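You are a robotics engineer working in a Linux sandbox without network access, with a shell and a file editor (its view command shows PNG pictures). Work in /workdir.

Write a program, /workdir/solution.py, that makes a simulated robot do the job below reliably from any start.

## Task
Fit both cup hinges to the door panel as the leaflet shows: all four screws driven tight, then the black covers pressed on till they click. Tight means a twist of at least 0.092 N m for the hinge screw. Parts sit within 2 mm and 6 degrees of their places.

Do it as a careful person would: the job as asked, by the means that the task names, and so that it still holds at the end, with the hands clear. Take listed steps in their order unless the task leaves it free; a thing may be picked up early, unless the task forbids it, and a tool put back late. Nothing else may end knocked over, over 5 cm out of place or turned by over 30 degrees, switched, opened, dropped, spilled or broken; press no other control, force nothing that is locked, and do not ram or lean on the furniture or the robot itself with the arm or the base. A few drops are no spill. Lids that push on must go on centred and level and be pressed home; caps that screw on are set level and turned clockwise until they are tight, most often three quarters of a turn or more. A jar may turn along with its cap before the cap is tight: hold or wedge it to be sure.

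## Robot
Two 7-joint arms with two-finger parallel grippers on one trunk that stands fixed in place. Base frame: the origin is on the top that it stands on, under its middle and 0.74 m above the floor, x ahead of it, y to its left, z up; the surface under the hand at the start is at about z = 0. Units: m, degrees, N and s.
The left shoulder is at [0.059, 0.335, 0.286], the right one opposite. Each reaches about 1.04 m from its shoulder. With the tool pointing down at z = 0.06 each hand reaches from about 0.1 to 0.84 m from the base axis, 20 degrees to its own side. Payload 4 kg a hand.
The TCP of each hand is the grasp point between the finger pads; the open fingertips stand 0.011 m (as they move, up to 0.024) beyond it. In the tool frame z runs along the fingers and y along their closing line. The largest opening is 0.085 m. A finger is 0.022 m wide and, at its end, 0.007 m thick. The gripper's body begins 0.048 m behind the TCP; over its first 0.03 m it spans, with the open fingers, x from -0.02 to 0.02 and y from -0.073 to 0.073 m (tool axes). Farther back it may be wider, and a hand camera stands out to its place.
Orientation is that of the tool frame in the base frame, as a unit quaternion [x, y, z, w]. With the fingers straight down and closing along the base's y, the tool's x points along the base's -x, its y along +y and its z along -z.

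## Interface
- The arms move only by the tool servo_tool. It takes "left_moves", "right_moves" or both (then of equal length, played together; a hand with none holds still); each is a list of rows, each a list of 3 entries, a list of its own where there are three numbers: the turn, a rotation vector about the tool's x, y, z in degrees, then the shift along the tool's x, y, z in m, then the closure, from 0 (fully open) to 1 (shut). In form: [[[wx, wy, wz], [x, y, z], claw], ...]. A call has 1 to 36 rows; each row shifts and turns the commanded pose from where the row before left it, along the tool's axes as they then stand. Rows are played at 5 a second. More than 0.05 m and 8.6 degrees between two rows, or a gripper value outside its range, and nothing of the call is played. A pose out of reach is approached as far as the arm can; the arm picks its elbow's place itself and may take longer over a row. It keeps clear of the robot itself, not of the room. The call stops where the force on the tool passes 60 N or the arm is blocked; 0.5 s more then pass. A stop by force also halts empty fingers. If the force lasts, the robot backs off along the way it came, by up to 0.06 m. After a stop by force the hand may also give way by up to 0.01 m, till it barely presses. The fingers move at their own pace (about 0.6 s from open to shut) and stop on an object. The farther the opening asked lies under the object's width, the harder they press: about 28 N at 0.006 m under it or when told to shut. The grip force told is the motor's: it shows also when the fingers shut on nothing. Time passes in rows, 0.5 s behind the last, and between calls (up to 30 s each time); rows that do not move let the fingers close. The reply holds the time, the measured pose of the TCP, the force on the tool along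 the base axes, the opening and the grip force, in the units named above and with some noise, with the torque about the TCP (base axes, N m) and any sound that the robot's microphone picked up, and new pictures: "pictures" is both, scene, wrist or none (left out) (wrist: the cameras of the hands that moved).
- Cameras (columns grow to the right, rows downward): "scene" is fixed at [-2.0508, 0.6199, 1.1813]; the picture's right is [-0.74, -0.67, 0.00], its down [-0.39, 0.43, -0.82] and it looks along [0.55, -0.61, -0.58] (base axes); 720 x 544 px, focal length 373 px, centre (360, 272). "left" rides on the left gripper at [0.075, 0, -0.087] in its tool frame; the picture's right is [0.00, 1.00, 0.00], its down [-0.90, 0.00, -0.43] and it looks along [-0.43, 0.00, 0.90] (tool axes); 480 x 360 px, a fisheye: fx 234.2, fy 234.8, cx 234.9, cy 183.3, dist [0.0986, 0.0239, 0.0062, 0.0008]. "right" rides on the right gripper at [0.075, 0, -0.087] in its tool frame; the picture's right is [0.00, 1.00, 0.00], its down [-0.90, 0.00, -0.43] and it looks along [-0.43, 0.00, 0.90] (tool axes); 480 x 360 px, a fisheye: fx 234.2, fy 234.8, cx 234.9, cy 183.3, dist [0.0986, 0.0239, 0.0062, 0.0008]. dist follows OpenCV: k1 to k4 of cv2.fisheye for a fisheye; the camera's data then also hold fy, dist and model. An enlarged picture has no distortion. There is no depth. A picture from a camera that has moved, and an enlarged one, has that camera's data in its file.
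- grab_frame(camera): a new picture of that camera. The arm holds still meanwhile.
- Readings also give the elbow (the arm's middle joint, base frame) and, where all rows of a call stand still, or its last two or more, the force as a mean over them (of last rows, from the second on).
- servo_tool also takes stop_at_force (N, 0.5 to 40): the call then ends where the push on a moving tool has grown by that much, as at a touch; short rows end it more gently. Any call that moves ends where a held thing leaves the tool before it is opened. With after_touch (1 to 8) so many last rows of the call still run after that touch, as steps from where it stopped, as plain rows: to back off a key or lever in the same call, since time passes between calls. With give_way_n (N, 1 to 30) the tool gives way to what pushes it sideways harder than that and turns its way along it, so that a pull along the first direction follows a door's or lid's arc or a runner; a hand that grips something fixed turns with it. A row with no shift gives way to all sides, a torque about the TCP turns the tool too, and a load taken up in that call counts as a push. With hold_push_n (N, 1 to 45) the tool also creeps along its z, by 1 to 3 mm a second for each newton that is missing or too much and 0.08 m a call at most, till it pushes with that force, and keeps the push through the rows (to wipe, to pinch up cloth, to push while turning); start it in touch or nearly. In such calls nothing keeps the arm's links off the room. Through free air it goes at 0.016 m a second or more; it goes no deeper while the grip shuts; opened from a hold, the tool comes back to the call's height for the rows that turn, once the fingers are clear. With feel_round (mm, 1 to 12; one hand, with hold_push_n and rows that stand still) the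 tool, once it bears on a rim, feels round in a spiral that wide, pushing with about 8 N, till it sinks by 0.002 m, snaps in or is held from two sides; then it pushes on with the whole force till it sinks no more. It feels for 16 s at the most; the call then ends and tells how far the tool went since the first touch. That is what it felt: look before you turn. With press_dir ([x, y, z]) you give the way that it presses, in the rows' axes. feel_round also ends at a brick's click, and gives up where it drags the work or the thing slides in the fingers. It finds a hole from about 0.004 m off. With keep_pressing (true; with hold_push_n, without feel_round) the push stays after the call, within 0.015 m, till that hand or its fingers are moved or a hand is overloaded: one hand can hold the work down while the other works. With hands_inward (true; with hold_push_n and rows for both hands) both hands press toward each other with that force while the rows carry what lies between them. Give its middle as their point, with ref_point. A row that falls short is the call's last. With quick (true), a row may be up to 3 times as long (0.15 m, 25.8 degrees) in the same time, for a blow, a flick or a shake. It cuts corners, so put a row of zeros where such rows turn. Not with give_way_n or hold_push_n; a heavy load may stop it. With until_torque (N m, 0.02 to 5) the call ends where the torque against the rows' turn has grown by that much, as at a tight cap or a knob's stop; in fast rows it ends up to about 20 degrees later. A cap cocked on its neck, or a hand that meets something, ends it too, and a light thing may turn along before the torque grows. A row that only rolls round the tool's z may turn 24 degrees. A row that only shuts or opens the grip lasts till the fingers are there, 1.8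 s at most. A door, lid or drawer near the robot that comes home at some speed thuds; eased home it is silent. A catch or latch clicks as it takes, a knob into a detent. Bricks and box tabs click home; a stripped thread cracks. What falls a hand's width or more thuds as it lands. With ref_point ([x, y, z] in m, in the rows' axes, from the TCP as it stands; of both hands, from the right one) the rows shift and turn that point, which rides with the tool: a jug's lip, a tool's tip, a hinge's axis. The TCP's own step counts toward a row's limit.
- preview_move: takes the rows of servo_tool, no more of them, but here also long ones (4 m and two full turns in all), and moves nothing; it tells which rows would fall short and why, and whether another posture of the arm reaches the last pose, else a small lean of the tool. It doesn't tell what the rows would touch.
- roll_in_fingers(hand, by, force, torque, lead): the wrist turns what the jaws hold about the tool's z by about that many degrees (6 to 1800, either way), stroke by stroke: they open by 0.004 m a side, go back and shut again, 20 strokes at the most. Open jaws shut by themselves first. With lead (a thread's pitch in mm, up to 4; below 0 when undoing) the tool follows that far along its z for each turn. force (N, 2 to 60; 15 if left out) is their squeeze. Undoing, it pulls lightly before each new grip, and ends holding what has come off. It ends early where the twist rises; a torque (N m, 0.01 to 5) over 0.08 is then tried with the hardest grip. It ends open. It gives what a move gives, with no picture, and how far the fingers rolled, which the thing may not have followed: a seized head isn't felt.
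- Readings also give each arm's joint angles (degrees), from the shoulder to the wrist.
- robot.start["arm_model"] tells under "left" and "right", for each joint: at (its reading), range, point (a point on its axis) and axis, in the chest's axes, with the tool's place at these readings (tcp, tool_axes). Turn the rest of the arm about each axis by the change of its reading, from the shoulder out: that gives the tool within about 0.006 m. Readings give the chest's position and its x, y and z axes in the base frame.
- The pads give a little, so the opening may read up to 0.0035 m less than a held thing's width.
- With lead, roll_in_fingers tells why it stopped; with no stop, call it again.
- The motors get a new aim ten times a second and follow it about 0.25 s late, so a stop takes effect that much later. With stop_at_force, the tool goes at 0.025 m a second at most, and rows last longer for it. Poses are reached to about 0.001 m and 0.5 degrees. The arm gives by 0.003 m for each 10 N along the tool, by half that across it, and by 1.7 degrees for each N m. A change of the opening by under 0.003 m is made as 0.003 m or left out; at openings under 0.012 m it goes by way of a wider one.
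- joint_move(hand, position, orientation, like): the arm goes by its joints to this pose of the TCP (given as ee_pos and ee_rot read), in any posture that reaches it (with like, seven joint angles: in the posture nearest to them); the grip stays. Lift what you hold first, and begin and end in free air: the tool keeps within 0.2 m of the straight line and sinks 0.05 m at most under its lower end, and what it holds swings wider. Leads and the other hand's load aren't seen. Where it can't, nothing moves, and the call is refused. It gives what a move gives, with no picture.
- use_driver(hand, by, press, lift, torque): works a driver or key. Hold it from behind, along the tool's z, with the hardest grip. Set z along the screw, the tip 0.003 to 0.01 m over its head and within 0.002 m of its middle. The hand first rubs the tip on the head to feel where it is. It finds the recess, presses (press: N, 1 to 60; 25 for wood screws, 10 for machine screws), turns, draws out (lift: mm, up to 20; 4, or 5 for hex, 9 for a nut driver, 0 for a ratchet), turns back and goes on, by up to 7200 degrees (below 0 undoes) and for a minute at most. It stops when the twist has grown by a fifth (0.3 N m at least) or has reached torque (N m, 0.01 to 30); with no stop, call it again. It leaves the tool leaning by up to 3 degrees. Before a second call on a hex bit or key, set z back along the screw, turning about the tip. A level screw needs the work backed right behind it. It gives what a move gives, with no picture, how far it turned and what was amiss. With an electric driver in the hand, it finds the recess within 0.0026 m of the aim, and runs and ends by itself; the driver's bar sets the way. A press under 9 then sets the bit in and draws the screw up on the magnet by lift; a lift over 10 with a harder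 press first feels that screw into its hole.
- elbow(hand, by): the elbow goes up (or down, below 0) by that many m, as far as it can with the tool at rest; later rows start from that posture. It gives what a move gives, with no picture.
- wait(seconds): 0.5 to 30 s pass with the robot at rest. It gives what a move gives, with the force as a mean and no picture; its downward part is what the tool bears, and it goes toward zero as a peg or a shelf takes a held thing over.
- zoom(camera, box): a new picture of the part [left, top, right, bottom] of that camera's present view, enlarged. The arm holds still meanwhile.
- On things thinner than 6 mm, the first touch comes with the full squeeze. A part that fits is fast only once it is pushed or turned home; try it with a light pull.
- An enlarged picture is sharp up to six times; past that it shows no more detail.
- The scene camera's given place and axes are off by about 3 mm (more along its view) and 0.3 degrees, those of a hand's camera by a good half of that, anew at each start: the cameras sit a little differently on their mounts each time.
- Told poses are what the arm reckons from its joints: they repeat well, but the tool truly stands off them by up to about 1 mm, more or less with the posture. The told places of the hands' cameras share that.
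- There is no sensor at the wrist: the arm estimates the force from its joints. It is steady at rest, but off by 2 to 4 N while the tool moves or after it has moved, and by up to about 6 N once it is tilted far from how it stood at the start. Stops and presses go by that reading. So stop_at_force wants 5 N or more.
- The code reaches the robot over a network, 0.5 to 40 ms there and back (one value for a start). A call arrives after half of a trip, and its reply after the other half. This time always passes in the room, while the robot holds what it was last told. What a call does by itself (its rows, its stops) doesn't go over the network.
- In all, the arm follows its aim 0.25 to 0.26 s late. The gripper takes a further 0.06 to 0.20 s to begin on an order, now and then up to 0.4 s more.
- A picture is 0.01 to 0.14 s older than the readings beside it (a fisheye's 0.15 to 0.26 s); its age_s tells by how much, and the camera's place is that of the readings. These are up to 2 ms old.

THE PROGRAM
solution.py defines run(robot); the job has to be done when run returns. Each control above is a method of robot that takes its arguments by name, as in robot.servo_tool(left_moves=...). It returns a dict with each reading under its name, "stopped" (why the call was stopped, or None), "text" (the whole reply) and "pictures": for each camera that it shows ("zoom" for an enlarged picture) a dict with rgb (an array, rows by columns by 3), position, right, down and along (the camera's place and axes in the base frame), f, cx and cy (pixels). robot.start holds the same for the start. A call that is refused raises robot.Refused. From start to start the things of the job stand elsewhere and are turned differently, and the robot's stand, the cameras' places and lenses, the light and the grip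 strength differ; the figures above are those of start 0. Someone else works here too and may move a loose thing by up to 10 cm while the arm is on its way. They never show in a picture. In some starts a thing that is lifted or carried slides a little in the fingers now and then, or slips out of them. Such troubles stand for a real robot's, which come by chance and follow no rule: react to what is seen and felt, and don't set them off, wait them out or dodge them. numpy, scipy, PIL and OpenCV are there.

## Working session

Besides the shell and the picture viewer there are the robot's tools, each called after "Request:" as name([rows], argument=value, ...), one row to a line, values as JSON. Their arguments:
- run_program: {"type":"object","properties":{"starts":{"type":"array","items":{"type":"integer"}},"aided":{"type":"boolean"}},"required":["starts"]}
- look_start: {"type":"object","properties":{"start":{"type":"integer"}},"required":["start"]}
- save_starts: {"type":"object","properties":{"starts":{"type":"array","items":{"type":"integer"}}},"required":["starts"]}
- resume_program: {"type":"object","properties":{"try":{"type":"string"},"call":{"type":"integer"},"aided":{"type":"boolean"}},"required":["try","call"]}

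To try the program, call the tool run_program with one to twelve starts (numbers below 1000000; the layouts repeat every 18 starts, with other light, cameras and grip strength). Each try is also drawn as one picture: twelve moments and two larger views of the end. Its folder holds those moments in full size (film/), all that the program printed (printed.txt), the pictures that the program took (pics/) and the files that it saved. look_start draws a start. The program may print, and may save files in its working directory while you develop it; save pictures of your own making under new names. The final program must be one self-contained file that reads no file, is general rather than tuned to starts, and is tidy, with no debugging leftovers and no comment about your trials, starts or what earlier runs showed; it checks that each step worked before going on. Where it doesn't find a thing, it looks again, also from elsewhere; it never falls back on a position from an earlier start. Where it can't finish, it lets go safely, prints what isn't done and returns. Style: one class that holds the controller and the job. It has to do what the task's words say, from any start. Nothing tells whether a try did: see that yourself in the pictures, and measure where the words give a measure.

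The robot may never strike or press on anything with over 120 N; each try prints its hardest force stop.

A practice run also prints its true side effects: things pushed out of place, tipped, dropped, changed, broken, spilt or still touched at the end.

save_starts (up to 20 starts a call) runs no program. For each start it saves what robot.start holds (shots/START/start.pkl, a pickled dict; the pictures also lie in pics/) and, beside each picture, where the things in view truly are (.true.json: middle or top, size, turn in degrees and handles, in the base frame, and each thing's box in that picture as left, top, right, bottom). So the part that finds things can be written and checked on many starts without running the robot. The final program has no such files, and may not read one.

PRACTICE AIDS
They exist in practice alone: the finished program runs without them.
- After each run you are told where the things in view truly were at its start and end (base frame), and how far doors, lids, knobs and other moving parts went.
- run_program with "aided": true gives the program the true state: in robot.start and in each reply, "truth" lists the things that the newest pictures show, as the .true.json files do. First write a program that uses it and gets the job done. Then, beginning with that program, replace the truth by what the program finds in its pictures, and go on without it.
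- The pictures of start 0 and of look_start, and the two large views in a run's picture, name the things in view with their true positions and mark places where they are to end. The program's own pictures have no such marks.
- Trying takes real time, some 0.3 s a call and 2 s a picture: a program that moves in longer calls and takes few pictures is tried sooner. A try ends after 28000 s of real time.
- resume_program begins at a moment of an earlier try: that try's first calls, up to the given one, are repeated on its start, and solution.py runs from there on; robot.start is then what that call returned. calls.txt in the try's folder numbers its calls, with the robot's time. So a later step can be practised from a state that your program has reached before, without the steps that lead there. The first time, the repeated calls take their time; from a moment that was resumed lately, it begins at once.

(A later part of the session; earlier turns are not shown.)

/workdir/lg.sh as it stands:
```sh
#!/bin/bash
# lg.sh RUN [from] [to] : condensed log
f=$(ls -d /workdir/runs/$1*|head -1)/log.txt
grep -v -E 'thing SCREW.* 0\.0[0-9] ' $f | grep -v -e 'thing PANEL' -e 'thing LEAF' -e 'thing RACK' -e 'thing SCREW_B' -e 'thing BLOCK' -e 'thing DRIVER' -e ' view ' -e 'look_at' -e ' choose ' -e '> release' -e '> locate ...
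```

View /workdir/runs/034_start78/film.png

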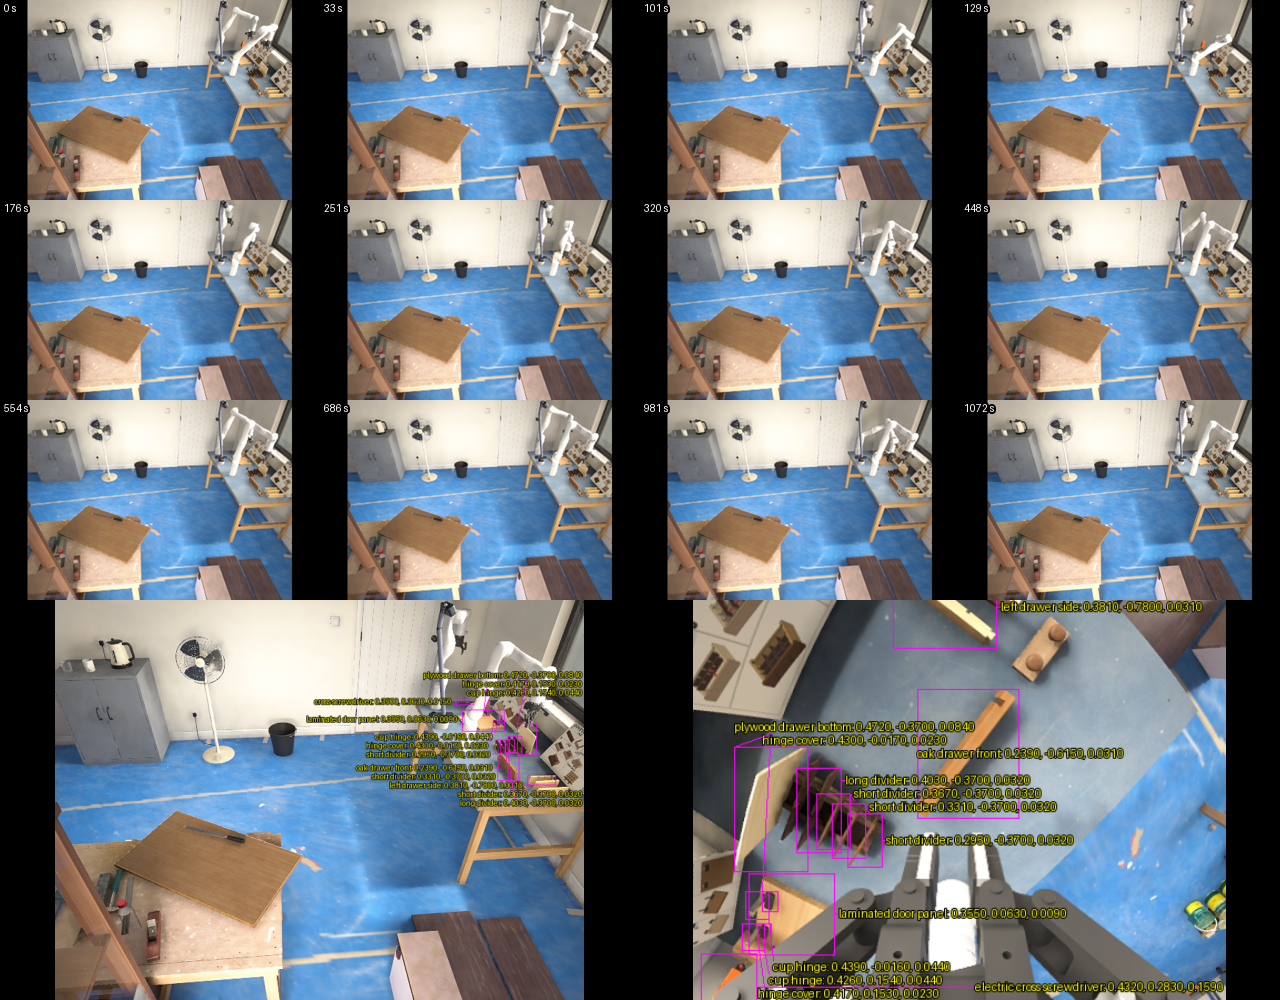

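```bash
cd /workdir && cat /tmp/fk.txt | grep -v joint_move | cut -c1-140; grep -e use_driver -e "heard: [a-z]" runs/034_start78/log.txt | grep -v " text " | sed 's/  */ /g; s/ T \[.*//' | cut -c1-170
```

```text
 735.1 c440 * use_driver stop: the twist has grown heard: click turned 0.0 (432.3 -38.3 221.9|36 0) F [0.9, -1.3, -6.2]
 780.8 c461 * use_driver stop: the twist has grown heard: click turned 0.0 (427.8 6.3 222.1|37 0) F [0.8, -1.2, -5.1]
 834.4 c489 * use_driver stop: the twist has grown heard: click turned 0.0 (412.0 128.1 231.3|36 -2) F [1.4, -1.2, -6.7]
 880.3 c511 * use_driver stop: the twist has grown heard: click turned 0.0 (406.8 172.9 231.4|36 -3) F [1.0, -0.9, -6.3]
 995.9 c591 * servo_tool stop: heard: snap turned None (430.0 -16.8 38.0|5 0) F [-2.5, 4.1, 23.8]
1054.6 c631 * servo_tool stop: heard: snap turned None (417.0 152.8 37.9|5 0) F [-2.4, 1.0, 21.1]
```

```bash
cd /workdir && cat /tmp/f1.txt /tmp/f2.txt | grep -v joint_move | cut -c1-140; ps aux | grep fake.py | head -3
```

```text
agent     9362  0.0  0.0   4320  2676 ?        S    04:22   0:00 grep fake.py
```

Request:
run_program(starts=[90,91,95,97,98,99,100,101,103,104,106,107], aided=true)

```text
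start 90: the program ran to its end; ended at 1137 s after 666 calls; force stops 0; side effects: none; picture: runs/035_start90/film.png
truly, at the start (base frame, m): laminated door panel middle [0.305, 0.115, 0.009], turned -90.0 degrees; cup hinge middle [0.303, -0.138, 0.038], turned 154.0 degrees; cup hinge middle [0.408, -0.087, 0.038], turned -86.0 degrees; hinge screw middle [0.079, 0.067, 0.004], turned -77.0 degrees; hinge screw middle [0.193, -0.195, 0.004], turned 51.0 degrees; hinge screw middle [0.107, -0.022, 0.003], turned 76.0 degrees; hinge screw middle [0.091, 0.038, 0.003], turned 84.0 degrees; hinge cover middle [0.098, -0.13, 0.005], turned 176.0 degrees; hinge cover middle [0.49, -0.203, 0.005], turned 146.0 degrees; plywood drawer bottom middle [0.422, -0.32, 0.084], turned -90.0 degrees; electric cross screwdriver middle [0.38, 0.332, 0.159], turned 0.0 degrees; door hinges leaflet middle [0.556, 0.133, 0.133], turned -92.0 degrees; long divider middle [0.389, -0.32, 0.032], turned -90.0 degrees; long divider middle [0.353, -0.32, 0.032], turned -90.0 degrees; short divider middle [0.317, -0.32, 0.032], turned -90.0 degrees; short divider middle [0.281, -0.32, 0.032], turned -90.0 degrees
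truly, at the end (base frame, m): laminated door panel middle [0.304, 0.114, 0.009], turned -90.0 degrees; cup hinge middle [0.382, 0.199, 0.044], turned -89.0 degrees; cup hinge middle [0.382, 0.029, 0.044], turned -90.0 degrees; hinge screw middle [0.372, 0.177, 0.015], turned -21.0 degrees; hinge screw middle [0.372, 0.222, 0.015], turned 129.0 degrees; hinge cover middle [0.373, 0.199, 0.023], turned 91.0 degrees; hinge cover middle [0.372, 0.029, 0.023], turned -90.0 degrees; oak drawer front middle [0.189, -0.565, 0.031], turned -90.0 degrees; left drawer side middle [0.331, -0.73, 0.031], turned -92.0 degrees; electric cross screwdriver middle [0.381, 0.333, 0.159], turned 0.0 degrees; cross screwdriver middle [0.3, 0.413, 0.015], turned 0.0 degrees; dovetailed drawer leaflet middle [0.589, -0.64, 0.133], turned -90.0 degrees; plywood drawer bottom middle [0.422, -0.32, 0.084], turned -90.0 degrees; short divider middle [0.281, -0.32, 0.032], turned -90.0 degrees; short divider middle [0.245, -0.32, 0.032], turned -90.0 degrees; short divider middle [0.317, -0.32, 0.032], turned -90.0 degrees
truly, parts that move: way bar (green end pushed in: it drives in; red: o slides from -5 (shut) to 5 (open) mm: 5 at the start, 5 to 5 on the way, 5 at the end; electric cross screwdriver shaft turns from 0 (shut) to 360 (open) degrees: -0 at the start, -7604.6 to -0 on the way, -7604.6 at the end
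Trying to set the right screw of the left hinge: the screw slipped out of the fingers.
sim 1136.5 real 1611 calls [666, 130]

start 91: the program ran to its end; ended at 1225 s after 710 calls; force stops 0; side effects: none; picture: runs/035_start91/film.png
truly, at the start (base frame, m): laminated door panel middle [0.401, 0.049, 0.009], turned -91.0 degrees; cup hinge middle [0.108, 0.019, 0.038], turned -170.0 degrees; cup hinge middle [0.194, -0.11, 0.038], turned -120.0 degrees; hinge screw middle [0.171, 0.201, 0.004], turned -62.0 degrees; hinge screw middle [0.289, -0.13, 0.003], turned 123.0 degrees; hinge screw middle [0.268, 0.178, 0.003], turned -166.0 degrees; hinge screw middle [0.248, -0.134, 0.003], turned -145.0 degrees; hinge cover middle [0.375, -0.2, 0.005], turned 109.0 degrees; hinge cover middle [0.425, -0.199, 0.005], turned 88.0 degrees; plywood drawer bottom middle [0.472, -0.37, 0.084], turned -90.0 degrees; door hinges leaflet middle [0.616, 0.047, 0.133], turned -90.0 degrees; long divider middle [0.403, -0.37, 0.032], turned -90.0 degrees; long divider middle [0.439, -0.37, 0.032], turned -90.0 degrees; short divider middle [0.367, -0.37, 0.032], turned -90.0 degrees; electric cross screwdriver middle [0.43, 0.282, 0.159], turned 0.0 degrees; short divider middle [0.331, -0.37, 0.032], turned -90.0 degrees
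truly, at the end (base frame, m): laminated door panel middle [0.401, 0.05, 0.009], turned -91.0 degrees; cup hinge middle [0.48, 0.133, 0.044], turned -92.0 degrees; cup hinge middle [0.476, -0.037, 0.044], turned -92.0 degrees; hinge screw middle [0.47, 0.111, 0.015], turned -170.0 degrees; hinge screw middle [0.471, 0.156, 0.015], turned 128.0 degrees; hinge cover middle [0.471, 0.134, 0.023], turned 88.0 degrees; hinge cover middle [0.467, -0.036, 0.023], turned 87.0 degrees; oak drawer front middle [0.239, -0.615, 0.031], turned -90.0 degrees; left drawer side middle [0.381, -0.78, 0.031], turned -92.0 degrees; short divider middle [0.295, -0.37, 0.032], turned -90.0 degrees; short divider middle [0.331, -0.37, 0.032], turned -90.0 degrees; short divider middle [0.367, -0.37, 0.032], turned -90.0 degrees; plywood drawer bottom middle [0.472, -0.37, 0.084], turned -90.0 degrees; long divider middle [0.403, -0.37, 0.032], turned -90.0 degrees; cross screwdriver middle [0.35, 0.363, 0.015], turned 0.0 degrees; divider rack middle [0.385, -0.37, 0.013], turned -90.0 degrees
truly, parts that move: way bar (green end pushed in: it drives in; red: o slides from -5 (shut) to 5 (open) mm: 5 at the start, 5 to 5 on the way, 5 at the end; electric cross screwdriver shaft turns from 0 (shut) to 360 (open) degrees: -0 at the start, -7557.1 to -0 on the way, -7557.1 at the end
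Trying to fit the right hinge: the hinge did not go in.
Trying to set the right screw of the right hinge: the screw did not go in.
sim 1224.7 real 1694 calls [710, 127]

start 95: the program ran to its end; ended at 1161 s after 703 calls; force stops 0; side effects: none; picture: runs/035_start95/film.png
truly, at the start (base frame, m): laminated door panel middle [0.359, 0.565, 0.009], turned -90.0 degrees; cup hinge middle [0.357, 0.361, 0.038], turned 47.0 degrees; cup hinge middle [0.468, 0.302, 0.038], turned -101.0 degrees; hinge screw middle [0.145, 0.502, 0.003], turned 146.0 degrees; hinge screw middle [0.294, 0.363, 0.004], turned 149.0 degrees; hinge screw middle [0.482, 0.426, 0.003], turned 105.0 degrees; hinge screw middle [0.16, 0.461, 0.003], turned 79.0 degrees; hinge cover middle [0.253, 0.287, 0.005], turned -95.0 degrees; hinge cover middle [0.228, 0.362, 0.005], turned 0.0 degrees; door hinges leaflet middle [0.618, 0.606, 0.133], turned -90.0 degrees; electric cross screwdriver middle [0.43, 0.782, 0.159], turned 0.0 degrees; way bar (green end pushed in: it drives in; red: o middle [0.43, 0.777, 0.108], slid to 0.005 (shut -0.005, open 0.005); plywood drawer bottom middle [0.472, 0.13, 0.084], turned -90.0 degrees; electric cross screwdriver shaft middle [0.43, 0.783, 0.055], turned to -0.0 degrees (shut 0.0, open 360.0); short divider middle [0.367, 0.13, 0.032], turned -90.0 degrees; long divider middle [0.403, 0.13, 0.032], turned -90.0 degrees
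truly, at the end (base frame, m): laminated door panel middle [0.356, 0.564, 0.009], turned -91.0 degrees; cup hinge middle [0.435, 0.648, 0.044], turned -91.0 degrees; cup hinge middle [0.433, 0.478, 0.044], turned -90.0 degrees; hinge screw middle [0.426, 0.671, 0.015], turned 131.0 degrees; hinge screw middle [0.425, 0.626, 0.015], turned 159.0 degrees; hinge cover middle [0.426, 0.649, 0.023], turned 89.0 degrees; hinge cover middle [0.423, 0.478, 0.023], turned 90.0 degrees; electric cross screwdriver middle [0.429, 0.781, 0.159], turned 0.0 degrees; screw block middle [0.195, 0.565, 0.008], turned -90.0 degrees; tool block middle [0.431, 0.782, 0.035], turned 0.0 degrees; cross screwdriver middle [0.35, 0.863, 0.015], turned 0.0 degrees; door hinges leaflet middle [0.618, 0.606, 0.133], turned -90.0 degrees
truly, parts that move: way bar (green end pushed in: it drives in; red: o slides from -5 (shut) to 5 (open) mm: 5 at the start, 5 to 5 on the way, 5 at the end; electric cross screwdriver shaft turns from 0 (shut) to 360 (open) degrees: -0 at the start, -7547.1 to -0 on the way, -7547.1 at the end
sim 1160.9 real 1596 calls [703, 124]

start 97: the program ran to its end; ended at 1708 s after 954 calls; force stops 0; side effects: none; picture: runs/035_start97/film.png
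truly, at the start (base frame, m): laminated door panel middle [0.24, 0.076, 0.009], turned -89.0 degrees; cup hinge middle [0.156, -0.174, 0.038], turned -87.0 degrees; cup hinge middle [0.309, -0.145, 0.038], turned -133.0 degrees; hinge screw middle [0.233, -0.106, 0.003], turned -91.0 degrees; hinge screw middle [0.112, -0.263, 0.003], turned -157.0 degrees; hinge screw middle [0.228, -0.241, 0.003], turned -22.0 degrees; hinge cover middle [0.029, -0.098, 0.005], turned 32.0 degrees; hinge cover middle [0.378, -0.167, 0.005], turned 77.0 degrees; plywood drawer bottom middle [0.372, -0.37, 0.084], turned -90.0 degrees; door hinges leaflet middle [0.529, 0.065, 0.133], turned -90.0 degrees; long divider middle [0.339, -0.37, 0.032], turned -90.0 degrees; long divider middle [0.303, -0.37, 0.032], turned -90.0 degrees; short divider middle [0.267, -0.37, 0.032], turned -90.0 degrees; divider rack middle [0.285, -0.37, 0.013], turned -90.0 degrees; short divider middle [0.231, -0.37, 0.032], turned -90.0 degrees; short divider middle [0.195, -0.37, 0.032], turned -90.0 degrees
truly, at the end (base frame, m): laminated door panel middle [0.24, 0.076, 0.009], turned -89.0 degrees; cup hinge middle [0.32, -0.007, 0.044], turned -89.0 degrees; cup hinge middle [0.316, 0.163, 0.044], turned -88.0 degrees; hinge screw middle [0.306, 0.185, 0.015], turned -113.0 degrees; hinge screw middle [0.307, 0.14, 0.015], turned 129.0 degrees; hinge cover middle [0.307, 0.163, 0.023], turned -88.0 degrees; hinge cover middle [0.311, -0.007, 0.023], turned 91.0 degrees; oak drawer front middle [0.139, -0.615, 0.031], turned -90.0 degrees; left drawer side middle [0.281, -0.78, 0.031], turned -92.0 degrees; dovetailed drawer leaflet middle [0.539, -0.69, 0.133], turned -90.0 degrees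; plywood drawer bottom middle [0.372, -0.37, 0.084], turned -90.0 degrees; electric cross screwdriver middle [0.332, 0.284, 0.159], turned 0.0 degrees; short divider middle [0.267, -0.37, 0.032], turned -90.0 degrees; short divider middle [0.231, -0.37, 0.032], turned -90.0 degrees; long divider middle [0.303, -0.37, 0.032], turned -90.0 degrees; long divider middle [0.339, -0.37, 0.032], turned -90.0 degrees
truly, parts that move: way bar (green end pushed in: it drives in; red: o slides from -5 (shut) to 5 (open) mm: 5 at the start, 5 to 5 on the way, 5 at the end; electric cross screwdriver shaft turns from 0 (shut) to 360 (open) degrees: -0 at the start, -7844.1 to -0 on the way, -7844.1 at the end
Trying to set the left screw of the right hinge: the fingers did not get hold of the screw.
Trying to set the left screw of the right hinge: the fingers did not get hold of the screw.
Trying to set the left screw of the left hinge: the fingers did not get hold of the screw.
Trying to set the left screw of the left hinge: no way to take the screw was found.
Trying to set the left screw of the left hinge: no way to take the screw was found.
Trying to set the left screw of the left hinge: no way to take the screw was found.
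Trying to set the left screw of the left hinge: the screw slipped out of the fingers.
Trying to set the left screw of the left hinge: the screw did not go in.
Trying to set the left screw of the left hinge: the screw did not go in.
Trying to press the cover on the left hinge: no way to take the cover was found.
Trying to press the cover on the left hinge: no way to take the cover was found.
Trying to press the cover on the left hinge: no way to take the cover was found.
Trying to press the cover on the left hinge: no way to take the cover was found.
sim 1708.5 real 2092 calls [954, 186]

start 98: the program ran to its end; ended at 1090 s after 625 calls; force stops 0; side effects: none; picture: runs/035_start98/film.png
truly, at the start (base frame, m): laminated door panel middle [0.297, 0.123, 0.009], turned -91.0 degrees; cup hinge middle [0.199, -0.105, 0.038], turned -174.0 degrees; cup hinge middle [0.12, -0.127, 0.038], turned -3.0 degrees; hinge screw middle [0.279, -0.091, 0.003], turned -80.0 degrees; hinge screw middle [0.093, 0.104, 0.003], turned -114.0 degrees; hinge screw middle [0.182, -0.169, 0.003], turned 145.0 degrees; hinge screw middle [0.448, -0.042, 0.003], turned 23.0 degrees; hinge cover middle [0.099, -0.064, 0.005], turned -17.0 degrees; hinge cover middle [0.337, -0.091, 0.005], turned 99.0 degrees; electric cross screwdriver middle [0.38, 0.332, 0.159], turned 0.0 degrees; way bar (green end pushed in: it drives in; red: o middle [0.38, 0.327, 0.108], slid to 0.005 (shut -0.005, open 0.005); plywood drawer bottom middle [0.422, -0.32, 0.084], turned -90.0 degrees; door hinges leaflet middle [0.579, 0.115, 0.133], turned -90.0 degrees; electric cross screwdriver shaft middle [0.38, 0.333, 0.055], turned to -0.0 degrees (shut 0.0, open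 360.0); tool block middle [0.38, 0.333, 0.035], turned 0.0 degrees; long divider middle [0.389, -0.32, 0.032], turned -90.0 degrees
truly, at the end (base frame, m): laminated door panel middle [0.295, 0.121, 0.009], turned -91.0 degrees; cup hinge middle [0.374, 0.205, 0.044], turned -91.0 degrees; cup hinge middle [0.37, 0.035, 0.044], turned -92.0 degrees; hinge screw middle [0.364, 0.182, 0.015], turned 128.0 degrees; hinge screw middle [0.365, 0.227, 0.015], turned 127.0 degrees; hinge cover middle [0.365, 0.205, 0.023], turned -91.0 degrees; hinge cover middle [0.361, 0.035, 0.023], turned 88.0 degrees; oak drawer front middle [0.189, -0.565, 0.031], turned -90.0 degrees; left drawer side middle [0.331, -0.73, 0.031], turned -92.0 degrees; electric cross screwdriver middle [0.381, 0.333, 0.159], turned 13.0 degrees; cross screwdriver middle [0.3, 0.413, 0.015], turned 0.0 degrees; dovetailed drawer leaflet middle [0.589, -0.64, 0.133], turned -90.0 degrees; plywood drawer bottom middle [0.422, -0.32, 0.084], turned -90.0 degrees; short divider middle [0.281, -0.32, 0.032], turned -90.0 degrees; short divider middle [0.245, -0.32, 0.032], turned -90.0 degrees; short divider middle [0.317, -0.32, 0.032], turned -90.0 degrees
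truly, parts that move: way bar (green end pushed in: it drives in; red: o slides from -5 (shut) to 5 (open) mm: 5 at the start, 5 to 5 on the way, 5 at the end; electric cross screwdriver shaft turns from 0 (shut) to 360 (open) degrees: -0 at the start, -7522.7 to -0 on the way, -7522.7 at the end
sim 1089.6 real 1536 calls [625, 122]

start 99: the program ran to its end; ended at 1161 s after 686 calls; force stops 0; side effects: none; picture: runs/035_start99/film.png
truly, at the start (base frame, m): laminated door panel middle [0.331, 0.083, 0.009], turned -90.0 degrees; cup hinge middle [0.272, -0.194, 0.038], turned -8.0 degrees; cup hinge middle [0.471, -0.146, 0.038], turned 69.0 degrees; hinge screw middle [0.178, -0.122, 0.003], turned 104.0 degrees; hinge screw middle [0.301, -0.11, 0.003], turned 122.0 degrees; hinge screw middle [0.137, 0.002, 0.003], turned -150.0 degrees; hinge screw middle [0.205, -0.209, 0.003], turned 106.0 degrees; hinge cover middle [0.386, -0.169, 0.005], turned 3.0 degrees; hinge cover middle [0.118, -0.06, 0.005], turned 8.0 degrees; plywood drawer bottom middle [0.472, -0.37, 0.084], turned -90.0 degrees; electric cross screwdriver middle [0.43, 0.282, 0.159], turned 0.0 degrees; long divider middle [0.439, -0.37, 0.032], turned -90.0 degrees; long divider middle [0.403, -0.37, 0.032], turned -90.0 degrees; door hinges leaflet middle [0.625, 0.103, 0.133], turned -89.0 degrees; way bar (green end pushed in: it drives in; red: o middle [0.43, 0.277, 0.108], slid to 0.005 (shut -0.005, open 0.005); short divider middle [0.367, -0.37, 0.032], turned -90.0 degrees
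truly, at the end (base frame, m): laminated door panel middle [0.33, 0.082, 0.009], turned -90.0 degrees; cup hinge middle [0.408, 0.166, 0.044], turned -90.0 degrees; cup hinge middle [0.407, -0.004, 0.044], turned -90.0 degrees; hinge screw middle [0.398, 0.144, 0.015], turned 162.0 degrees; hinge screw middle [0.399, 0.189, 0.015], turned 160.0 degrees; hinge cover middle [0.398, -0.004, 0.023], turned -90.0 degrees; hinge cover middle [0.399, 0.166, 0.023], turned -90.0 degrees; oak drawer front middle [0.239, -0.615, 0.031], turned -90.0 degrees; left drawer side middle [0.381, -0.78, 0.031], turned -92.0 degrees; short divider middle [0.295, -0.37, 0.032], turned -90.0 degrees; short divider middle [0.331, -0.37, 0.032], turned -90.0 degrees; short divider middle [0.367, -0.37, 0.032], turned -90.0 degrees; plywood drawer bottom middle [0.472, -0.37, 0.084], turned -90.0 degrees; electric cross screwdriver middle [0.431, 0.284, 0.159], turned 0.0 degrees; long divider middle [0.403, -0.37, 0.032], turned -90.0 degrees; cross screwdriver middle [0.35, 0.363, 0.015], turned 0.0 degrees
truly, parts that move: way bar (green end pushed in: it drives in; red: o slides from -5 (shut) to 5 (open) mm: 5 at the start, 5 to 5 on the way, 5 at the end; electric cross screwdriver shaft turns from 0 (shut) to 360 (open) degrees: -0 at the start, -7837.8 to -0 on the way, -7837.8 at the end
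Trying to set the right screw of the right hinge: the screw slipped out of the fingers.
Trying to set the right screw of the right hinge: the screw did not go in.
Trying to set the right screw of the right hinge: the screw did not go in.
sim 1161.0 real 1662 calls [686, 137]

start 100: the program ran to its end; ended at 1306 s after 730 calls; force stops 0; side effects: none; picture: runs/035_start100/film.png
truly, at the start (base frame, m): laminated door panel middle [0.386, 0.063, 0.009], turned -84.0 degrees; cup hinge middle [0.4, -0.194, 0.038], turned -17.0 degrees; cup hinge middle [0.556, -0.211, 0.038], turned 119.0 degrees; hinge screw middle [0.293, -0.193, 0.003], turned -23.0 degrees; hinge screw middle [0.129, 0.133, 0.003], turned -103.0 degrees; hinge screw middle [0.203, -0.168, 0.003], turned 28.0 degrees; hinge screw middle [0.15, -0.045, 0.003], turned 135.0 degrees; hinge cover middle [0.218, -0.055, 0.005], turned -157.0 degrees; hinge cover middle [0.278, -0.18, 0.005], turned -113.0 degrees; electric cross screwdriver middle [0.43, 0.282, 0.159], turned 0.0 degrees; way bar (green end pushed in: it drives in; red: o middle [0.43, 0.277, 0.108], slid to 0.005 (shut -0.005, open 0.005); plywood drawer bottom middle [0.472, -0.37, 0.084], turned -90.0 degrees; electric cross screwdriver shaft middle [0.43, 0.283, 0.055], turned to -0.0 degrees (shut 0.0, open 360.0); tool block middle [0.43, 0.283, 0.035], turned 0.0 degrees; door hinges leaflet middle [0.622, 0.091, 0.133], turned -88.0 degrees; long divider middle [0.439, -0.37, 0.032], turned -90.0 degrees
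truly, at the end (base frame, m): laminated door panel middle [0.385, 0.063, 0.009], turned -84.0 degrees; cup hinge middle [0.472, -0.013, 0.044], turned -85.0 degrees; cup hinge middle [0.453, 0.156, 0.044], turned -83.0 degrees; hinge screw middle [0.441, 0.177, 0.015], turned 17.0 degrees; hinge screw middle [0.446, 0.132, 0.015], turned 106.0 degrees; hinge screw middle [0.465, -0.037, 0.015], turned -166.0 degrees; hinge cover middle [0.444, 0.154, 0.023], turned 97.0 degrees; hinge cover middle [0.462, -0.014, 0.023], turned 96.0 degrees; oak drawer front middle [0.239, -0.615, 0.031], turned -90.0 degrees; left drawer side middle [0.381, -0.78, 0.031], turned -92.0 degrees; short divider middle [0.295, -0.37, 0.032], turned -90.0 degrees; short divider middle [0.331, -0.37, 0.032], turned -90.0 degrees; short divider middle [0.367, -0.37, 0.032], turned -90.0 degrees; electric cross screwdriver middle [0.431, 0.284, 0.159], turned 0.0 degrees; plywood drawer bottom middle [0.472, -0.37, 0.084], turned -90.0 degrees; long divider middle [0.403, -0.37, 0.032], turned -90.0 degrees
truly, parts that move: way bar (green end pushed in: it drives in; red: o slides from -5 (shut) to 5 (open) mm: 5 at the start, 5 to 5 on the way, 5 at the end; electric cross screwdriver shaft turns from 0 (shut) to 360 (open) degrees: -0 at the start, -7721.2 to -0 on the way, -7721.2 at the end
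Trying to set the left screw of the right hinge: the screw did not go in.
Trying to set the left screw of the left hinge: the fingers did not get hold of the screw.
Trying to set the left screw of the left hinge: the fingers did not get hold of the screw.
sim 1305.6 real 1749 calls [730, 129]

start 101: the program ran to its end; ended at 1066 s after 623 calls; force stops 0; side effects: none; picture: runs/035_start101/film.png
truly, at the start (base frame, m): laminated door panel middle [0.348, 0.057, 0.009], turned -83.0 degrees; cup hinge middle [0.287, -0.184, 0.038], turned -146.0 degrees; cup hinge middle [0.467, -0.23, 0.038], turned -9.0 degrees; hinge screw middle [0.181, -0.205, 0.003], turned 165.0 degrees; hinge screw middle [0.167, -0.094, 0.003], turned 110.0 degrees; hinge screw middle [0.098, 0.051, 0.004], turned -8.0 degrees; hinge screw middle [0.396, -0.145, 0.003], turned -161.0 degrees; hinge cover middle [0.2, -0.079, 0.005], turned -92.0 degrees; hinge cover middle [0.119, -0.074, 0.005], turned -23.0 degrees; plywood drawer bottom middle [0.472, -0.37, 0.084], turned -90.0 degrees; electric cross screwdriver middle [0.43, 0.282, 0.159], turned 0.0 degrees; way bar (green end pushed in: it drives in; red: o middle [0.43, 0.277, 0.108], slid to 0.005 (shut -0.005, open 0.005); door hinges leaflet middle [0.607, 0.153, 0.133], turned -88.0 degrees; long divider middle [0.439, -0.37, 0.032], turned -90.0 degrees; long divider middle [0.403, -0.37, 0.032], turned -90.0 degrees; short divider middle [0.367, -0.37, 0.032], turned -90.0 degrees
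truly, at the end (base frame, m): laminated door panel middle [0.348, 0.056, 0.009], turned -83.0 degrees; cup hinge middle [0.414, 0.15, 0.044], turned -82.0 degrees; cup hinge middle [0.436, -0.018, 0.044], turned -83.0 degrees; hinge screw middle [0.401, 0.171, 0.015], turned 22.0 degrees; hinge screw middle [0.407, 0.127, 0.015], turned 133.0 degrees; hinge cover middle [0.426, -0.019, 0.023], turned -84.0 degrees; hinge cover middle [0.405, 0.149, 0.023], turned -82.0 degrees; oak drawer front middle [0.239, -0.615, 0.031], turned -90.0 degrees; left drawer side middle [0.381, -0.78, 0.031], turned -92.0 degrees; short divider middle [0.295, -0.37, 0.032], turned -90.0 degrees; short divider middle [0.331, -0.37, 0.032], turned -90.0 degrees; short divider middle [0.367, -0.37, 0.032], turned -90.0 degrees; plywood drawer bottom middle [0.472, -0.37, 0.084], turned -90.0 degrees; electric cross screwdriver middle [0.43, 0.281, 0.159], turned 0.0 degrees; long divider middle [0.403, -0.37, 0.032], turned -90.0 degrees; divider rack middle [0.385, -0.37, 0.013], turned -90.0 degrees
truly, parts that move: way bar (green end pushed in: it drives in; red: o slides from -5 (shut) to 5 (open) mm: 5 at the start, 5 to 5 on the way, 5 at the end; electric cross screwdriver shaft turns from 0 (shut) to 360 (open) degrees: -0 at the start, -8895.7 to -0 on the way, -8895.7 at the end
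Trying to set the left screw of the right hinge: the fingers did not get hold of the screw.
sim 1065.9 real 1539 calls [623, 122]

start 103: the program ran to its end; ended at 1195 s after 702 calls; force stops 0; side effects: none; picture: runs/035_start103/film.png
truly, at the start (base frame, m): laminated door panel middle [0.371, 0.142, 0.009], turned -94.0 degrees; cup hinge middle [0.189, 0.039, 0.038], turned 120.0 degrees; cup hinge middle [0.57, -0.125, 0.038], turned -34.0 degrees; hinge screw middle [0.196, -0.03, 0.003], turned 111.0 degrees; hinge screw middle [0.124, 0.057, 0.014], turned -91.0 degrees; hinge screw middle [0.216, -0.092, 0.003], turned 155.0 degrees; hinge screw middle [0.139, 0.177, 0.003], turned 175.0 degrees; hinge cover middle [0.121, 0.04, 0.005], turned -109.0 degrees; hinge cover middle [0.241, -0.167, 0.005], turned 19.0 degrees; electric cross screwdriver middle [0.43, 0.382, 0.159], turned 0.0 degrees; way bar (green end pushed in: it drives in; red: o middle [0.43, 0.377, 0.108], slid to 0.005 (shut -0.005, open 0.005); door hinges leaflet middle [0.608, 0.187, 0.133], turned -86.0 degrees; plywood drawer bottom middle [0.472, -0.27, 0.084], turned -90.0 degrees; electric cross screwdriver shaft middle [0.43, 0.383, 0.055], turned to -0.0 degrees (shut 0.0, open 360.0); short divider middle [0.367, -0.27, 0.032], turned -90.0 degrees; tool block middle [0.43, 0.383, 0.035], turned 0.0 degrees
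truly, at the end (base frame, m): laminated door panel middle [0.371, 0.141, 0.009], turned -94.0 degrees; cup hinge middle [0.454, 0.221, 0.044], turned -94.0 degrees; cup hinge middle [0.443, 0.051, 0.044], turned -95.0 degrees; hinge screw middle [0.447, 0.244, 0.015], turned -170.0 degrees; hinge screw middle [0.443, 0.199, 0.015], turned 95.0 degrees; hinge cover middle [0.434, 0.052, 0.023], turned -95.0 degrees; hinge cover middle [0.445, 0.221, 0.023], turned 87.0 degrees; oak drawer front middle [0.239, -0.515, 0.031], turned -90.0 degrees; left drawer side middle [0.381, -0.68, 0.031], turned -92.0 degrees; electric cross screwdriver middle [0.432, 0.383, 0.159], turned 0.0 degrees; cross screwdriver middle [0.35, 0.463, 0.015], turned 0.0 degrees; way bar (green end pushed in: it drives in; red: o middle [0.431, 0.378, 0.108], slid to 0.005 (shut -0.005, open 0.005); electric cross screwdriver shaft middle [0.429, 0.383, 0.055], turned to -7493.3 degrees (shut 0.0, open 360.0); tool block middle [0.429, 0.383, 0.035], turned 0.0 degrees
truly, parts that move: way bar (green end pushed in: it drives in; red: o slides from -5 (shut) to 5 (open) mm: 5 at the start, 5 to 5 on the way, 5 at the end; electric cross screwdriver shaft turns from 0 (shut) to 360 (open) degrees: -0 at the start, -7493.3 to -0 on the way, -7493.3 at the end
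Trying to set the right screw of the left hinge: the fingers did not get hold of the screw.
sim 1195.5 real 1674 calls [702, 132]

start 104: the program ran to its end; ended at 9118 s after 7037 calls; force stops 0; side effects: none; picture: runs/035_start104/film.png
truly, at the start (base frame, m): laminated door panel middle [0.359, 0.072, 0.009], turned -87.0 degrees; cup hinge middle [0.242, -0.222, 0.038], turned -76.0 degrees; cup hinge middle [0.565, -0.221, 0.038], turned -43.0 degrees; hinge screw middle [0.128, -0.064, 0.003], turned 142.0 degrees; hinge screw middle [0.138, 0.05, 0.003], turned 154.0 degrees; hinge screw middle [0.182, -0.051, 0.003], turned -169.0 degrees; hinge screw middle [0.216, 0.146, 0.004], turned -12.0 degrees; hinge cover middle [0.255, -0.115, 0.005], turned 5.0 degrees; hinge cover middle [0.386, -0.171, 0.005], turned -175.0 degrees; electric cross screwdriver middle [0.43, 0.282, 0.159], turned 0.0 degrees; way bar (green end pushed in: it drives in; red: o middle [0.43, 0.277, 0.108], slid to 0.005 (shut -0.005, open 0.005); electric cross screwdriver shaft middle [0.43, 0.283, 0.055], turned to -0.0 degrees (shut 0.0, open 360.0); door hinges leaflet middle [0.6, 0.122, 0.133], turned -89.0 degrees; tool block middle [0.43, 0.283, 0.035], turned 0.0 degrees; plywood drawer bottom middle [0.472, -0.37, 0.084], turned -90.0 degrees; cross screwdriver middle [0.35, 0.363, 0.015], turned 0.0 degrees
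truly, at the end (base frame, m): laminated door panel middle [0.361, 0.073, 0.009], turned -87.0 degrees; cup hinge middle [0.444, -0.008, 0.044], turned -86.0 degrees; cup hinge middle [0.436, 0.162, 0.045], turned -87.0 degrees; hinge screw middle [0.406, 0.137, 0.021], turned -48.0 degrees; hinge screw middle [0.425, 0.139, 0.025], turned 168.0 degrees; hinge cover middle [0.255, -0.115, 0.005], turned 5.0 degrees; hinge cover middle [0.386, -0.171, 0.005], turned -175.0 degrees; oak drawer front middle [0.239, -0.615, 0.031], turned -90.0 degrees; left drawer side middle [0.381, -0.78, 0.031], turned -92.0 degrees; short divider middle [0.295, -0.37, 0.032], turned -90.0 degrees; short divider middle [0.331, -0.37, 0.032], turned -90.0 degrees; short divider middle [0.367, -0.37, 0.032], turned -90.0 degrees; plywood drawer bottom middle [0.472, -0.37, 0.084], turned -90.0 degrees; electric cross screwdriver middle [0.43, 0.282, 0.159], turned 0.0 degrees; long divider middle [0.403, -0.37, 0.032], turned -90.0 degrees; cross screwdriver middle [0.35, 0.363, 0.015], turned 0.0 degrees
truly, parts that move: way bar (green end pushed in: it drives in; red: o slides from -5 (shut) to 5 (open) mm: 5 at the start, 5 to 5 on the way, 5 at the end; electric cross screwdriver shaft turns from 0 (shut) to 360 (open) degrees: -0 at the start, -0 to -0 on the way, -0 at the end
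Trying to set the right screw of the left hinge: the screw did not stay in its hole.
Trying to set the left screw of the left hinge: no loose screw was found.
Trying to set the left screw of the left hinge: no loose screw was found.
Trying to set the left screw of the left hinge: no loose screw was found.
Trying to set the left screw of the left hinge: no loose screw was found.
Trying to set the left screw of the left hinge: no loose screw was found.
Trying to set the left screw of the left hinge: no loose screw was found.
Trying to set the left screw of the left hinge: no loose screw was found.
Trying to set the left screw of the left hinge: no loose screw was found.
Trying to set the left screw of the left hinge: no loose screw was found.
Trying to set the left screw of the left hinge: no loose screw was found.
Trying to set the left screw of the left hinge: no loose screw was found.
Trying to set the left screw of the left hinge: no way to take the screw was found.
Trying to set the left screw of the left hinge: no way to take the screw was found.
Trying to set the left screw of the left hinge: no way to take the screw was found.
Trying to set the left screw of the left hinge: no way to take the screw was found.
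Trying to set the left screw of the left hinge: no way to take the screw was found.
Not done: set the left screw of the left hinge.
Not done: tighten the right screw of the right hinge.
Not done: tighten the left screw of the right hinge.
Not done: tighten the right screw of the left hinge.
Not done: tighten the left screw of the left hinge.
Not done: press the cover on the right hinge.
Not done: press the cover on the left hinge.
sim 9118.1 real 10578 calls [7037, 4216]

start 106: the program ran to its end; ended at 1250 s after 713 calls; force stops 0; side effects: none; picture: runs/035_start106/film.png
truly, at the start (base frame, m): laminated door panel middle [0.363, 0.071, 0.009], turned -88.0 degrees; cup hinge middle [0.166, -0.131, 0.038], turned -156.0 degrees; cup hinge middle [0.445, -0.14, 0.038], turned -95.0 degrees; hinge screw middle [0.143, 0.235, 0.003], turned 94.0 degrees; hinge screw middle [0.138, 0.133, 0.004], turned 68.0 degrees; hinge screw middle [0.293, -0.133, 0.004], turned 47.0 degrees; hinge screw middle [0.323, -0.244, 0.004], turned -87.0 degrees; hinge cover middle [0.354, -0.174, 0.005], turned -88.0 degrees; hinge cover middle [0.07, 0.1, 0.005], turned -93.0 degrees; electric cross screwdriver middle [0.43, 0.282, 0.159], turned 0.0 degrees; way bar (green end pushed in: it drives in; red: o middle [0.43, 0.277, 0.108], slid to 0.005 (shut -0.005, open 0.005); electric cross screwdriver shaft middle [0.43, 0.283, 0.055], turned to -0.0 degrees (shut 0.0, open 360.0); tool block middle [0.43, 0.283, 0.035], turned 0.0 degrees; plywood drawer bottom middle [0.472, -0.37, 0.084], turned -90.0 degrees; door hinges leaflet middle [0.629, 0.065, 0.133], turned -90.0 degrees; long divider middle [0.439, -0.37, 0.032], turned -90.0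 degrees
truly, at the end (base frame, m): laminated door panel middle [0.36, 0.071, 0.009], turned -89.0 degrees; cup hinge middle [0.44, -0.012, 0.044], turned -89.0 degrees; cup hinge middle [0.436, 0.158, 0.044], turned -88.0 degrees; hinge screw middle [0.426, 0.18, 0.015], turned 160.0 degrees; hinge screw middle [0.427, 0.135, 0.015], turned 132.0 degrees; hinge cover middle [0.426, 0.157, 0.023], turned -88.0 degrees; hinge cover middle [0.431, -0.013, 0.023], turned -89.0 degrees; oak drawer front middle [0.239, -0.615, 0.031], turned -90.0 degrees; left drawer side middle [0.381, -0.78, 0.031], turned -92.0 degrees; short divider middle [0.295, -0.37, 0.032], turned -90.0 degrees; short divider middle [0.331, -0.37, 0.032], turned -90.0 degrees; short divider middle [0.367, -0.37, 0.032], turned -90.0 degrees; plywood drawer bottom middle [0.472, -0.37, 0.084], turned -90.0 degrees; long divider middle [0.403, -0.37, 0.032], turned -90.0 degrees; cross screwdriver middle [0.35, 0.363, 0.015], turned 0.0 degrees; divider rack middle [0.385, -0.37, 0.013], turned -90.0 degrees
truly, parts that move: way bar (green end pushed in: it drives in; red: o slides from -5 (shut) to 5 (open) mm: 5 at the start, 5 to 5 on the way, 5 at the end; electric cross screwdriver shaft turns from 0 (shut) to 360 (open) degrees: -0 at the start, -7529.4 to -0 on the way, -7529.4 at the end
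sim 1250.2 real 1644 calls [713, 130]

start 107: the program ran to its end; ended at 1132 s after 653 calls; force stops 0; side effects: none; picture: runs/035_start107/film.png
truly, at the start (base frame, m): laminated door panel middle [0.355, 0.065, 0.009], turned -90.0 degrees; cup hinge middle [0.344, -0.209, 0.038], turned -94.0 degrees; cup hinge middle [0.409, -0.146, 0.038], turned 61.0 degrees; hinge screw middle [0.142, 0.149, 0.003], turned -104.0 degrees; hinge screw middle [0.218, -0.084, 0.003], turned -170.0 degrees; hinge screw middle [0.232, 0.191, 0.003], turned -26.0 degrees; hinge screw middle [0.171, -0.096, 0.003], turned 145.0 degrees; hinge cover middle [0.289, -0.15, 0.005], turned -1.0 degrees; hinge cover middle [0.096, -0.109, 0.005], turned -109.0 degrees; plywood drawer bottom middle [0.472, -0.37, 0.084], turned -90.0 degrees; long divider middle [0.439, -0.37, 0.032], turned -90.0 degrees; long divider middle [0.403, -0.37, 0.032], turned -90.0 degrees; short divider middle [0.367, -0.37, 0.032], turned -90.0 degrees; short divider middle [0.331, -0.37, 0.032], turned -90.0 degrees; divider rack middle [0.385, -0.37, 0.013], turned -90.0 degrees; short divider middle [0.295, -0.37, 0.032], turned -90.0 degrees
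truly, at the end (base frame, m): laminated door panel middle [0.355, 0.064, 0.009], turned -90.0 degrees; cup hinge middle [0.433, 0.149, 0.044], turned -90.0 degrees; cup hinge middle [0.432, -0.021, 0.044], turned -90.0 degrees; hinge screw middle [0.423, 0.171, 0.015], turned 160.0 degrees; hinge screw middle [0.423, 0.126, 0.015], turned 158.0 degrees; hinge cover middle [0.422, -0.021, 0.023], turned -90.0 degrees; hinge cover middle [0.423, 0.149, 0.023], turned -90.0 degrees; oak drawer front middle [0.239, -0.615, 0.031], turned -90.0 degrees; left drawer side middle [0.381, -0.78, 0.031], turned -92.0 degrees; short divider middle [0.295, -0.37, 0.032], turned -90.0 degrees; short divider middle [0.331, -0.37, 0.032], turned -90.0 degrees; short divider middle [0.367, -0.37, 0.032], turned -90.0 degrees; plywood drawer bottom middle [0.472, -0.37, 0.084], turned -90.0 degrees; electric cross screwdriver middle [0.431, 0.282, 0.159], turned 0.0 degrees; long divider middle [0.403, -0.37, 0.032], turned -90.0 degrees; cross screwdriver middle [0.35, 0.363, 0.015], turned 0.0 degrees
truly, parts that move: way bar (green end pushed in: it drives in; red: o slides from -5 (shut) to 5 (open) mm: 5 at the start, 5 to 5 on the way, 5 at the end; electric cross screwdriver shaft turns from 0 (shut) to 360 (open) degrees: 0 at the start, -7527.8 to 0 on the way, -7527.8 at the end
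Trying to set the right screw of the right hinge: the screw did not go in.
sim 1131.6 real 1582 calls [653, 124]
```

```bash
cd /workdir; grep -n "did not stay" runs/035_start104/log.txt | head -2; T=$(grep "did not stay" runs/035_start104/log.txt | head -1 | awk '{print int($1)}'); W=160 ./lg.sh 035_start104 $((T-25)) $((T+130)) | grep -v -e "thing COVER" -e "thing HINGE" | head -70
```

```text
367: 578.5 c340  !! TROUBLE in stand_screw : the screw did not stay in its hole
 557.4 c321 feel False (410.9 138.2 54.6|3 -17) F [1.1, 0.3, 0.5] load (424.9 138.6 35.8|3.5 -0.1 0.4)
 569.8 c332 hover True (410.6 137.8 54.5|4 -17) F [0.9, 0.1, 0.6] load (424.6 138.1 35.7|3.5 -0.1 -0.1)
 572.6 c333 * servo_tool stop: row 11 (right hand): (410.7 137.9 49.6|4 -17) F [0.8, -0.6, 2.0]
 573.7 c334 feel True (410.7 137.9 49.6|4 -17) F [0.8, -0.7, 1.9] load (424.7 138.2 30.9|3.5 -0.2 -0.1)
 578.5 c339 fit v70 best_guess joined (359.5 71.9 0.0|3.2 0.0 0.0) 0.39 from 
 578.5 c339 fit v70 refine joined (359.9 72.1 -0.4|3.3 0.0 0.0) 0.39
 578.5 c339 fit v70 refine joined (360.8 71.4 -0.2|3.9 0.0 0.0) 0.37
 578.5 c340 fit v71 best_guess SCREW (424.2 138.6 31.1|3.3 0.0 0.0) 0.11 from 
 578.5 c340 fit v71 best_guess BARE_HOLE (424.7 138.3 17.8|3.3 0.0 0.0) 0.13 from 
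 578.5 c340 !! FALSE from locate_screw
 578.5 c340 !! TROUBLE in stand_screw : the screw did not stay in its hole
 578.5 c340 > stand_screw r the right screw of the left hinge
 586.9 c345 at r (429.9 134.7 123.5|-30 -18) J [54, 49, -14, 70, 31, 66, 73]
 586.9 c347 fit v73 best_guess joined (358.8 72.5 0.0|3.1 0.0 0.0) 0.49 from 
 586.9 c347 fit v73 refine joined (358.8 72.5 -0.1|3.2 0.0 0.0) 0.42
 586.9 c347 fit v73 refine joined (360.2 71.6 -0.0|3.9 0.0 0.0) 0.37
 586.9 c348 fit v74 best_guess SCREW (422.6 139.1 32.8|3.3 0.0 0.0) 0.16 from 
 586.9 c348 fit v74 best_guess BARE_HOLE (423.9 138.6 18.0|3.3 0.0 0.0) 0.24 from 
 586.9 c348 screw seat (-0.9 0.5 14.8|-0.0 0.0 0.0)
 586.9 c348 > stand_screw r the left screw of the left hinge
 586.9 c348 >>> search r
 591.5 c349 feel False (430.0 134.4 174.4|-30 -18) F [0.2, 0.0, 0.9] load None
 594.6 c351 at r (423.6 76.4 315.4|-90 8) J [38, 29, -13, 68, 1, 78, 41]
 596.5 c358 >>>> find_parts r
 596.5 c358 thing SCREW (141.5 57.3 4.4|0.0 79.0 0.0) 0.13 ? 
 596.5 c358 thing SCREW (434.6 -31.3 31.8|3.7 0.0 0.0) 1.0 fitted
 596.5 c358 thing SCREW (432.1 14.1 32.3|3.7 0.0 0.0) 1.0 fitted
 596.5 c358 thing SCREW (187.5 -46.7 4.4|0.0 79.0 0.0) 0.18 
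 596.5 c358 thing SCREW (183.5 -57.2 4.4|0.0 79.0 0.0) 0.14 
 596.5 c358 thing SCREW (422.6 139.1 32.8|3.3 0.0 0.0) 1.0 fitted
 605.4 c360 at r (226.3 -47.4 60.9|-0 17) J [23, 40, -35, 117, 12, 40, 116]
 605.4 c361 fit v81 match SCREW (165.7 -52.1 4.4|-179.6 79.0 0.0) 0.02
 605.4 c361 glitter 0.000
 605.4 c361 !! FALSE from locate
 605.4 c361 >>> search r
 610.0 c362 feel False (226.9 -47.3 111.4|-0 17) F [-0.5, 0.6, -1.7] load None
 614.5 c365 at r (242.4 -47.8 315.3|0 8) J [33, 9, -22, 97, -3, 80, 127]
 614.5 c371 >>>> find_parts r
 614.5 c371 thing SCREW (141.5 57.3 4.4|0.0 79.0 0.0) 0.13 ? 
 614.5 c371 thing SCREW (434.6 -31.3 31.8|3.7 0.0 0.0) 1.0 fitted
 614.5 c371 thing SCREW (432.1 14.1 32.3|3.7 0.0 0.0) 1.0 fitted
 614.5 c371 thing SCREW (183.5 -57.2 4.4|0.0 79.0 0.0) 0.14 
 614.5 c371 thing SCREW (422.6 139.1 32.8|3.3 0.0 0.0) 1.0 fitted
 621.9 c373 at r (222.7 -57.8 59.9|0 17) J [34, 35, -18, 119, -4, 38, 134]
 621.9 c374 fit v88 match SCREW (165.3 -53.8 4.4|173.1 79.0 0.0) 0.02
 621.9 c374 glitter -0.001
 621.9 c374 !! FALSE from locate
 621.9 c374 >>> search r
 626.5 c375 feel False (223.3 -58.0 109.9|0 17) F [-0.7, 0.4, -0.3] load None
 629.6 c377 at r (238.6 -59.1 315.4|-0 8) J [30, 8, -23, 98, -4, 80, 128]
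 629.6 c383 >>>> find_parts r
 629.6 c383 thing SCREW (141.5 57.3 4.4|0.0 79.0 0.0) 0.13 ? 
 629.6 c383 thing SCREW (434.6 -31.3 31.8|3.7 0.0 0.0) 1.0 fitted
 629.6 c383 thing SCREW (432.1 14.1 32.3|3.7 0.0 0.0) 1.0 fitted
 629.6 c383 thing SCREW (422.6 139.1 32.8|3.3 0.0 0.0) 1.0 fitted
 637.3 c385 at r (181.5 57.5 60.2|0 17) J [47, 41, -21, 106, -2, 42, 118]
 637.3 c386 fit v95 match SCREW (157.5 48.8 4.4|-0.0 79.0 0.0) 0.03
 637.3 c386 glitter 0.001
 637.3 c386 !! FALSE from locate
 637.3 c386 >>> search r
 642.0 c387 feel False (182.0 57.6 110.9|0 17) F [-0.3, 1.0, -0.9] load None
 646.1 c389 at r (419.7 120.1 315.1|-90 8) J [51, 33, 6, 60, -9, 81, 44]
 650.3 c397 at r (119.4 119.6 314.4|-90 8) J [81, 14, -1, 89, -1, 69, 8]
 654.7 c405 at r (181.7 -138.2 315.2|-0 8) J [57, -7, 7, 112, -5, 80, 131]
 658.8 c413 at r (419.9 -199.1 315.2|-90 8) J [40, 10, 31, 96, -14, 75, 85]
 658.8 c419 >>>> find_parts r
 658.8 c419 thing SCREW (434.6 -31.3 31.8|3.7 0.0 0.0) 1.0 fitted
 658.8 c419 thing SCREW (432.1 14.1 32.3|3.7 0.0 0.0) 1.0 fitted
 658.8 c419 thing SCREW (422.6 139.1 32.8|3.3 0.0 0.0) 1.0 fitted
 677.8 c422 at r (326.6 -125.8 69.2|-30 17) J [32, 32, 9, 119, -28, 43, 150]
```

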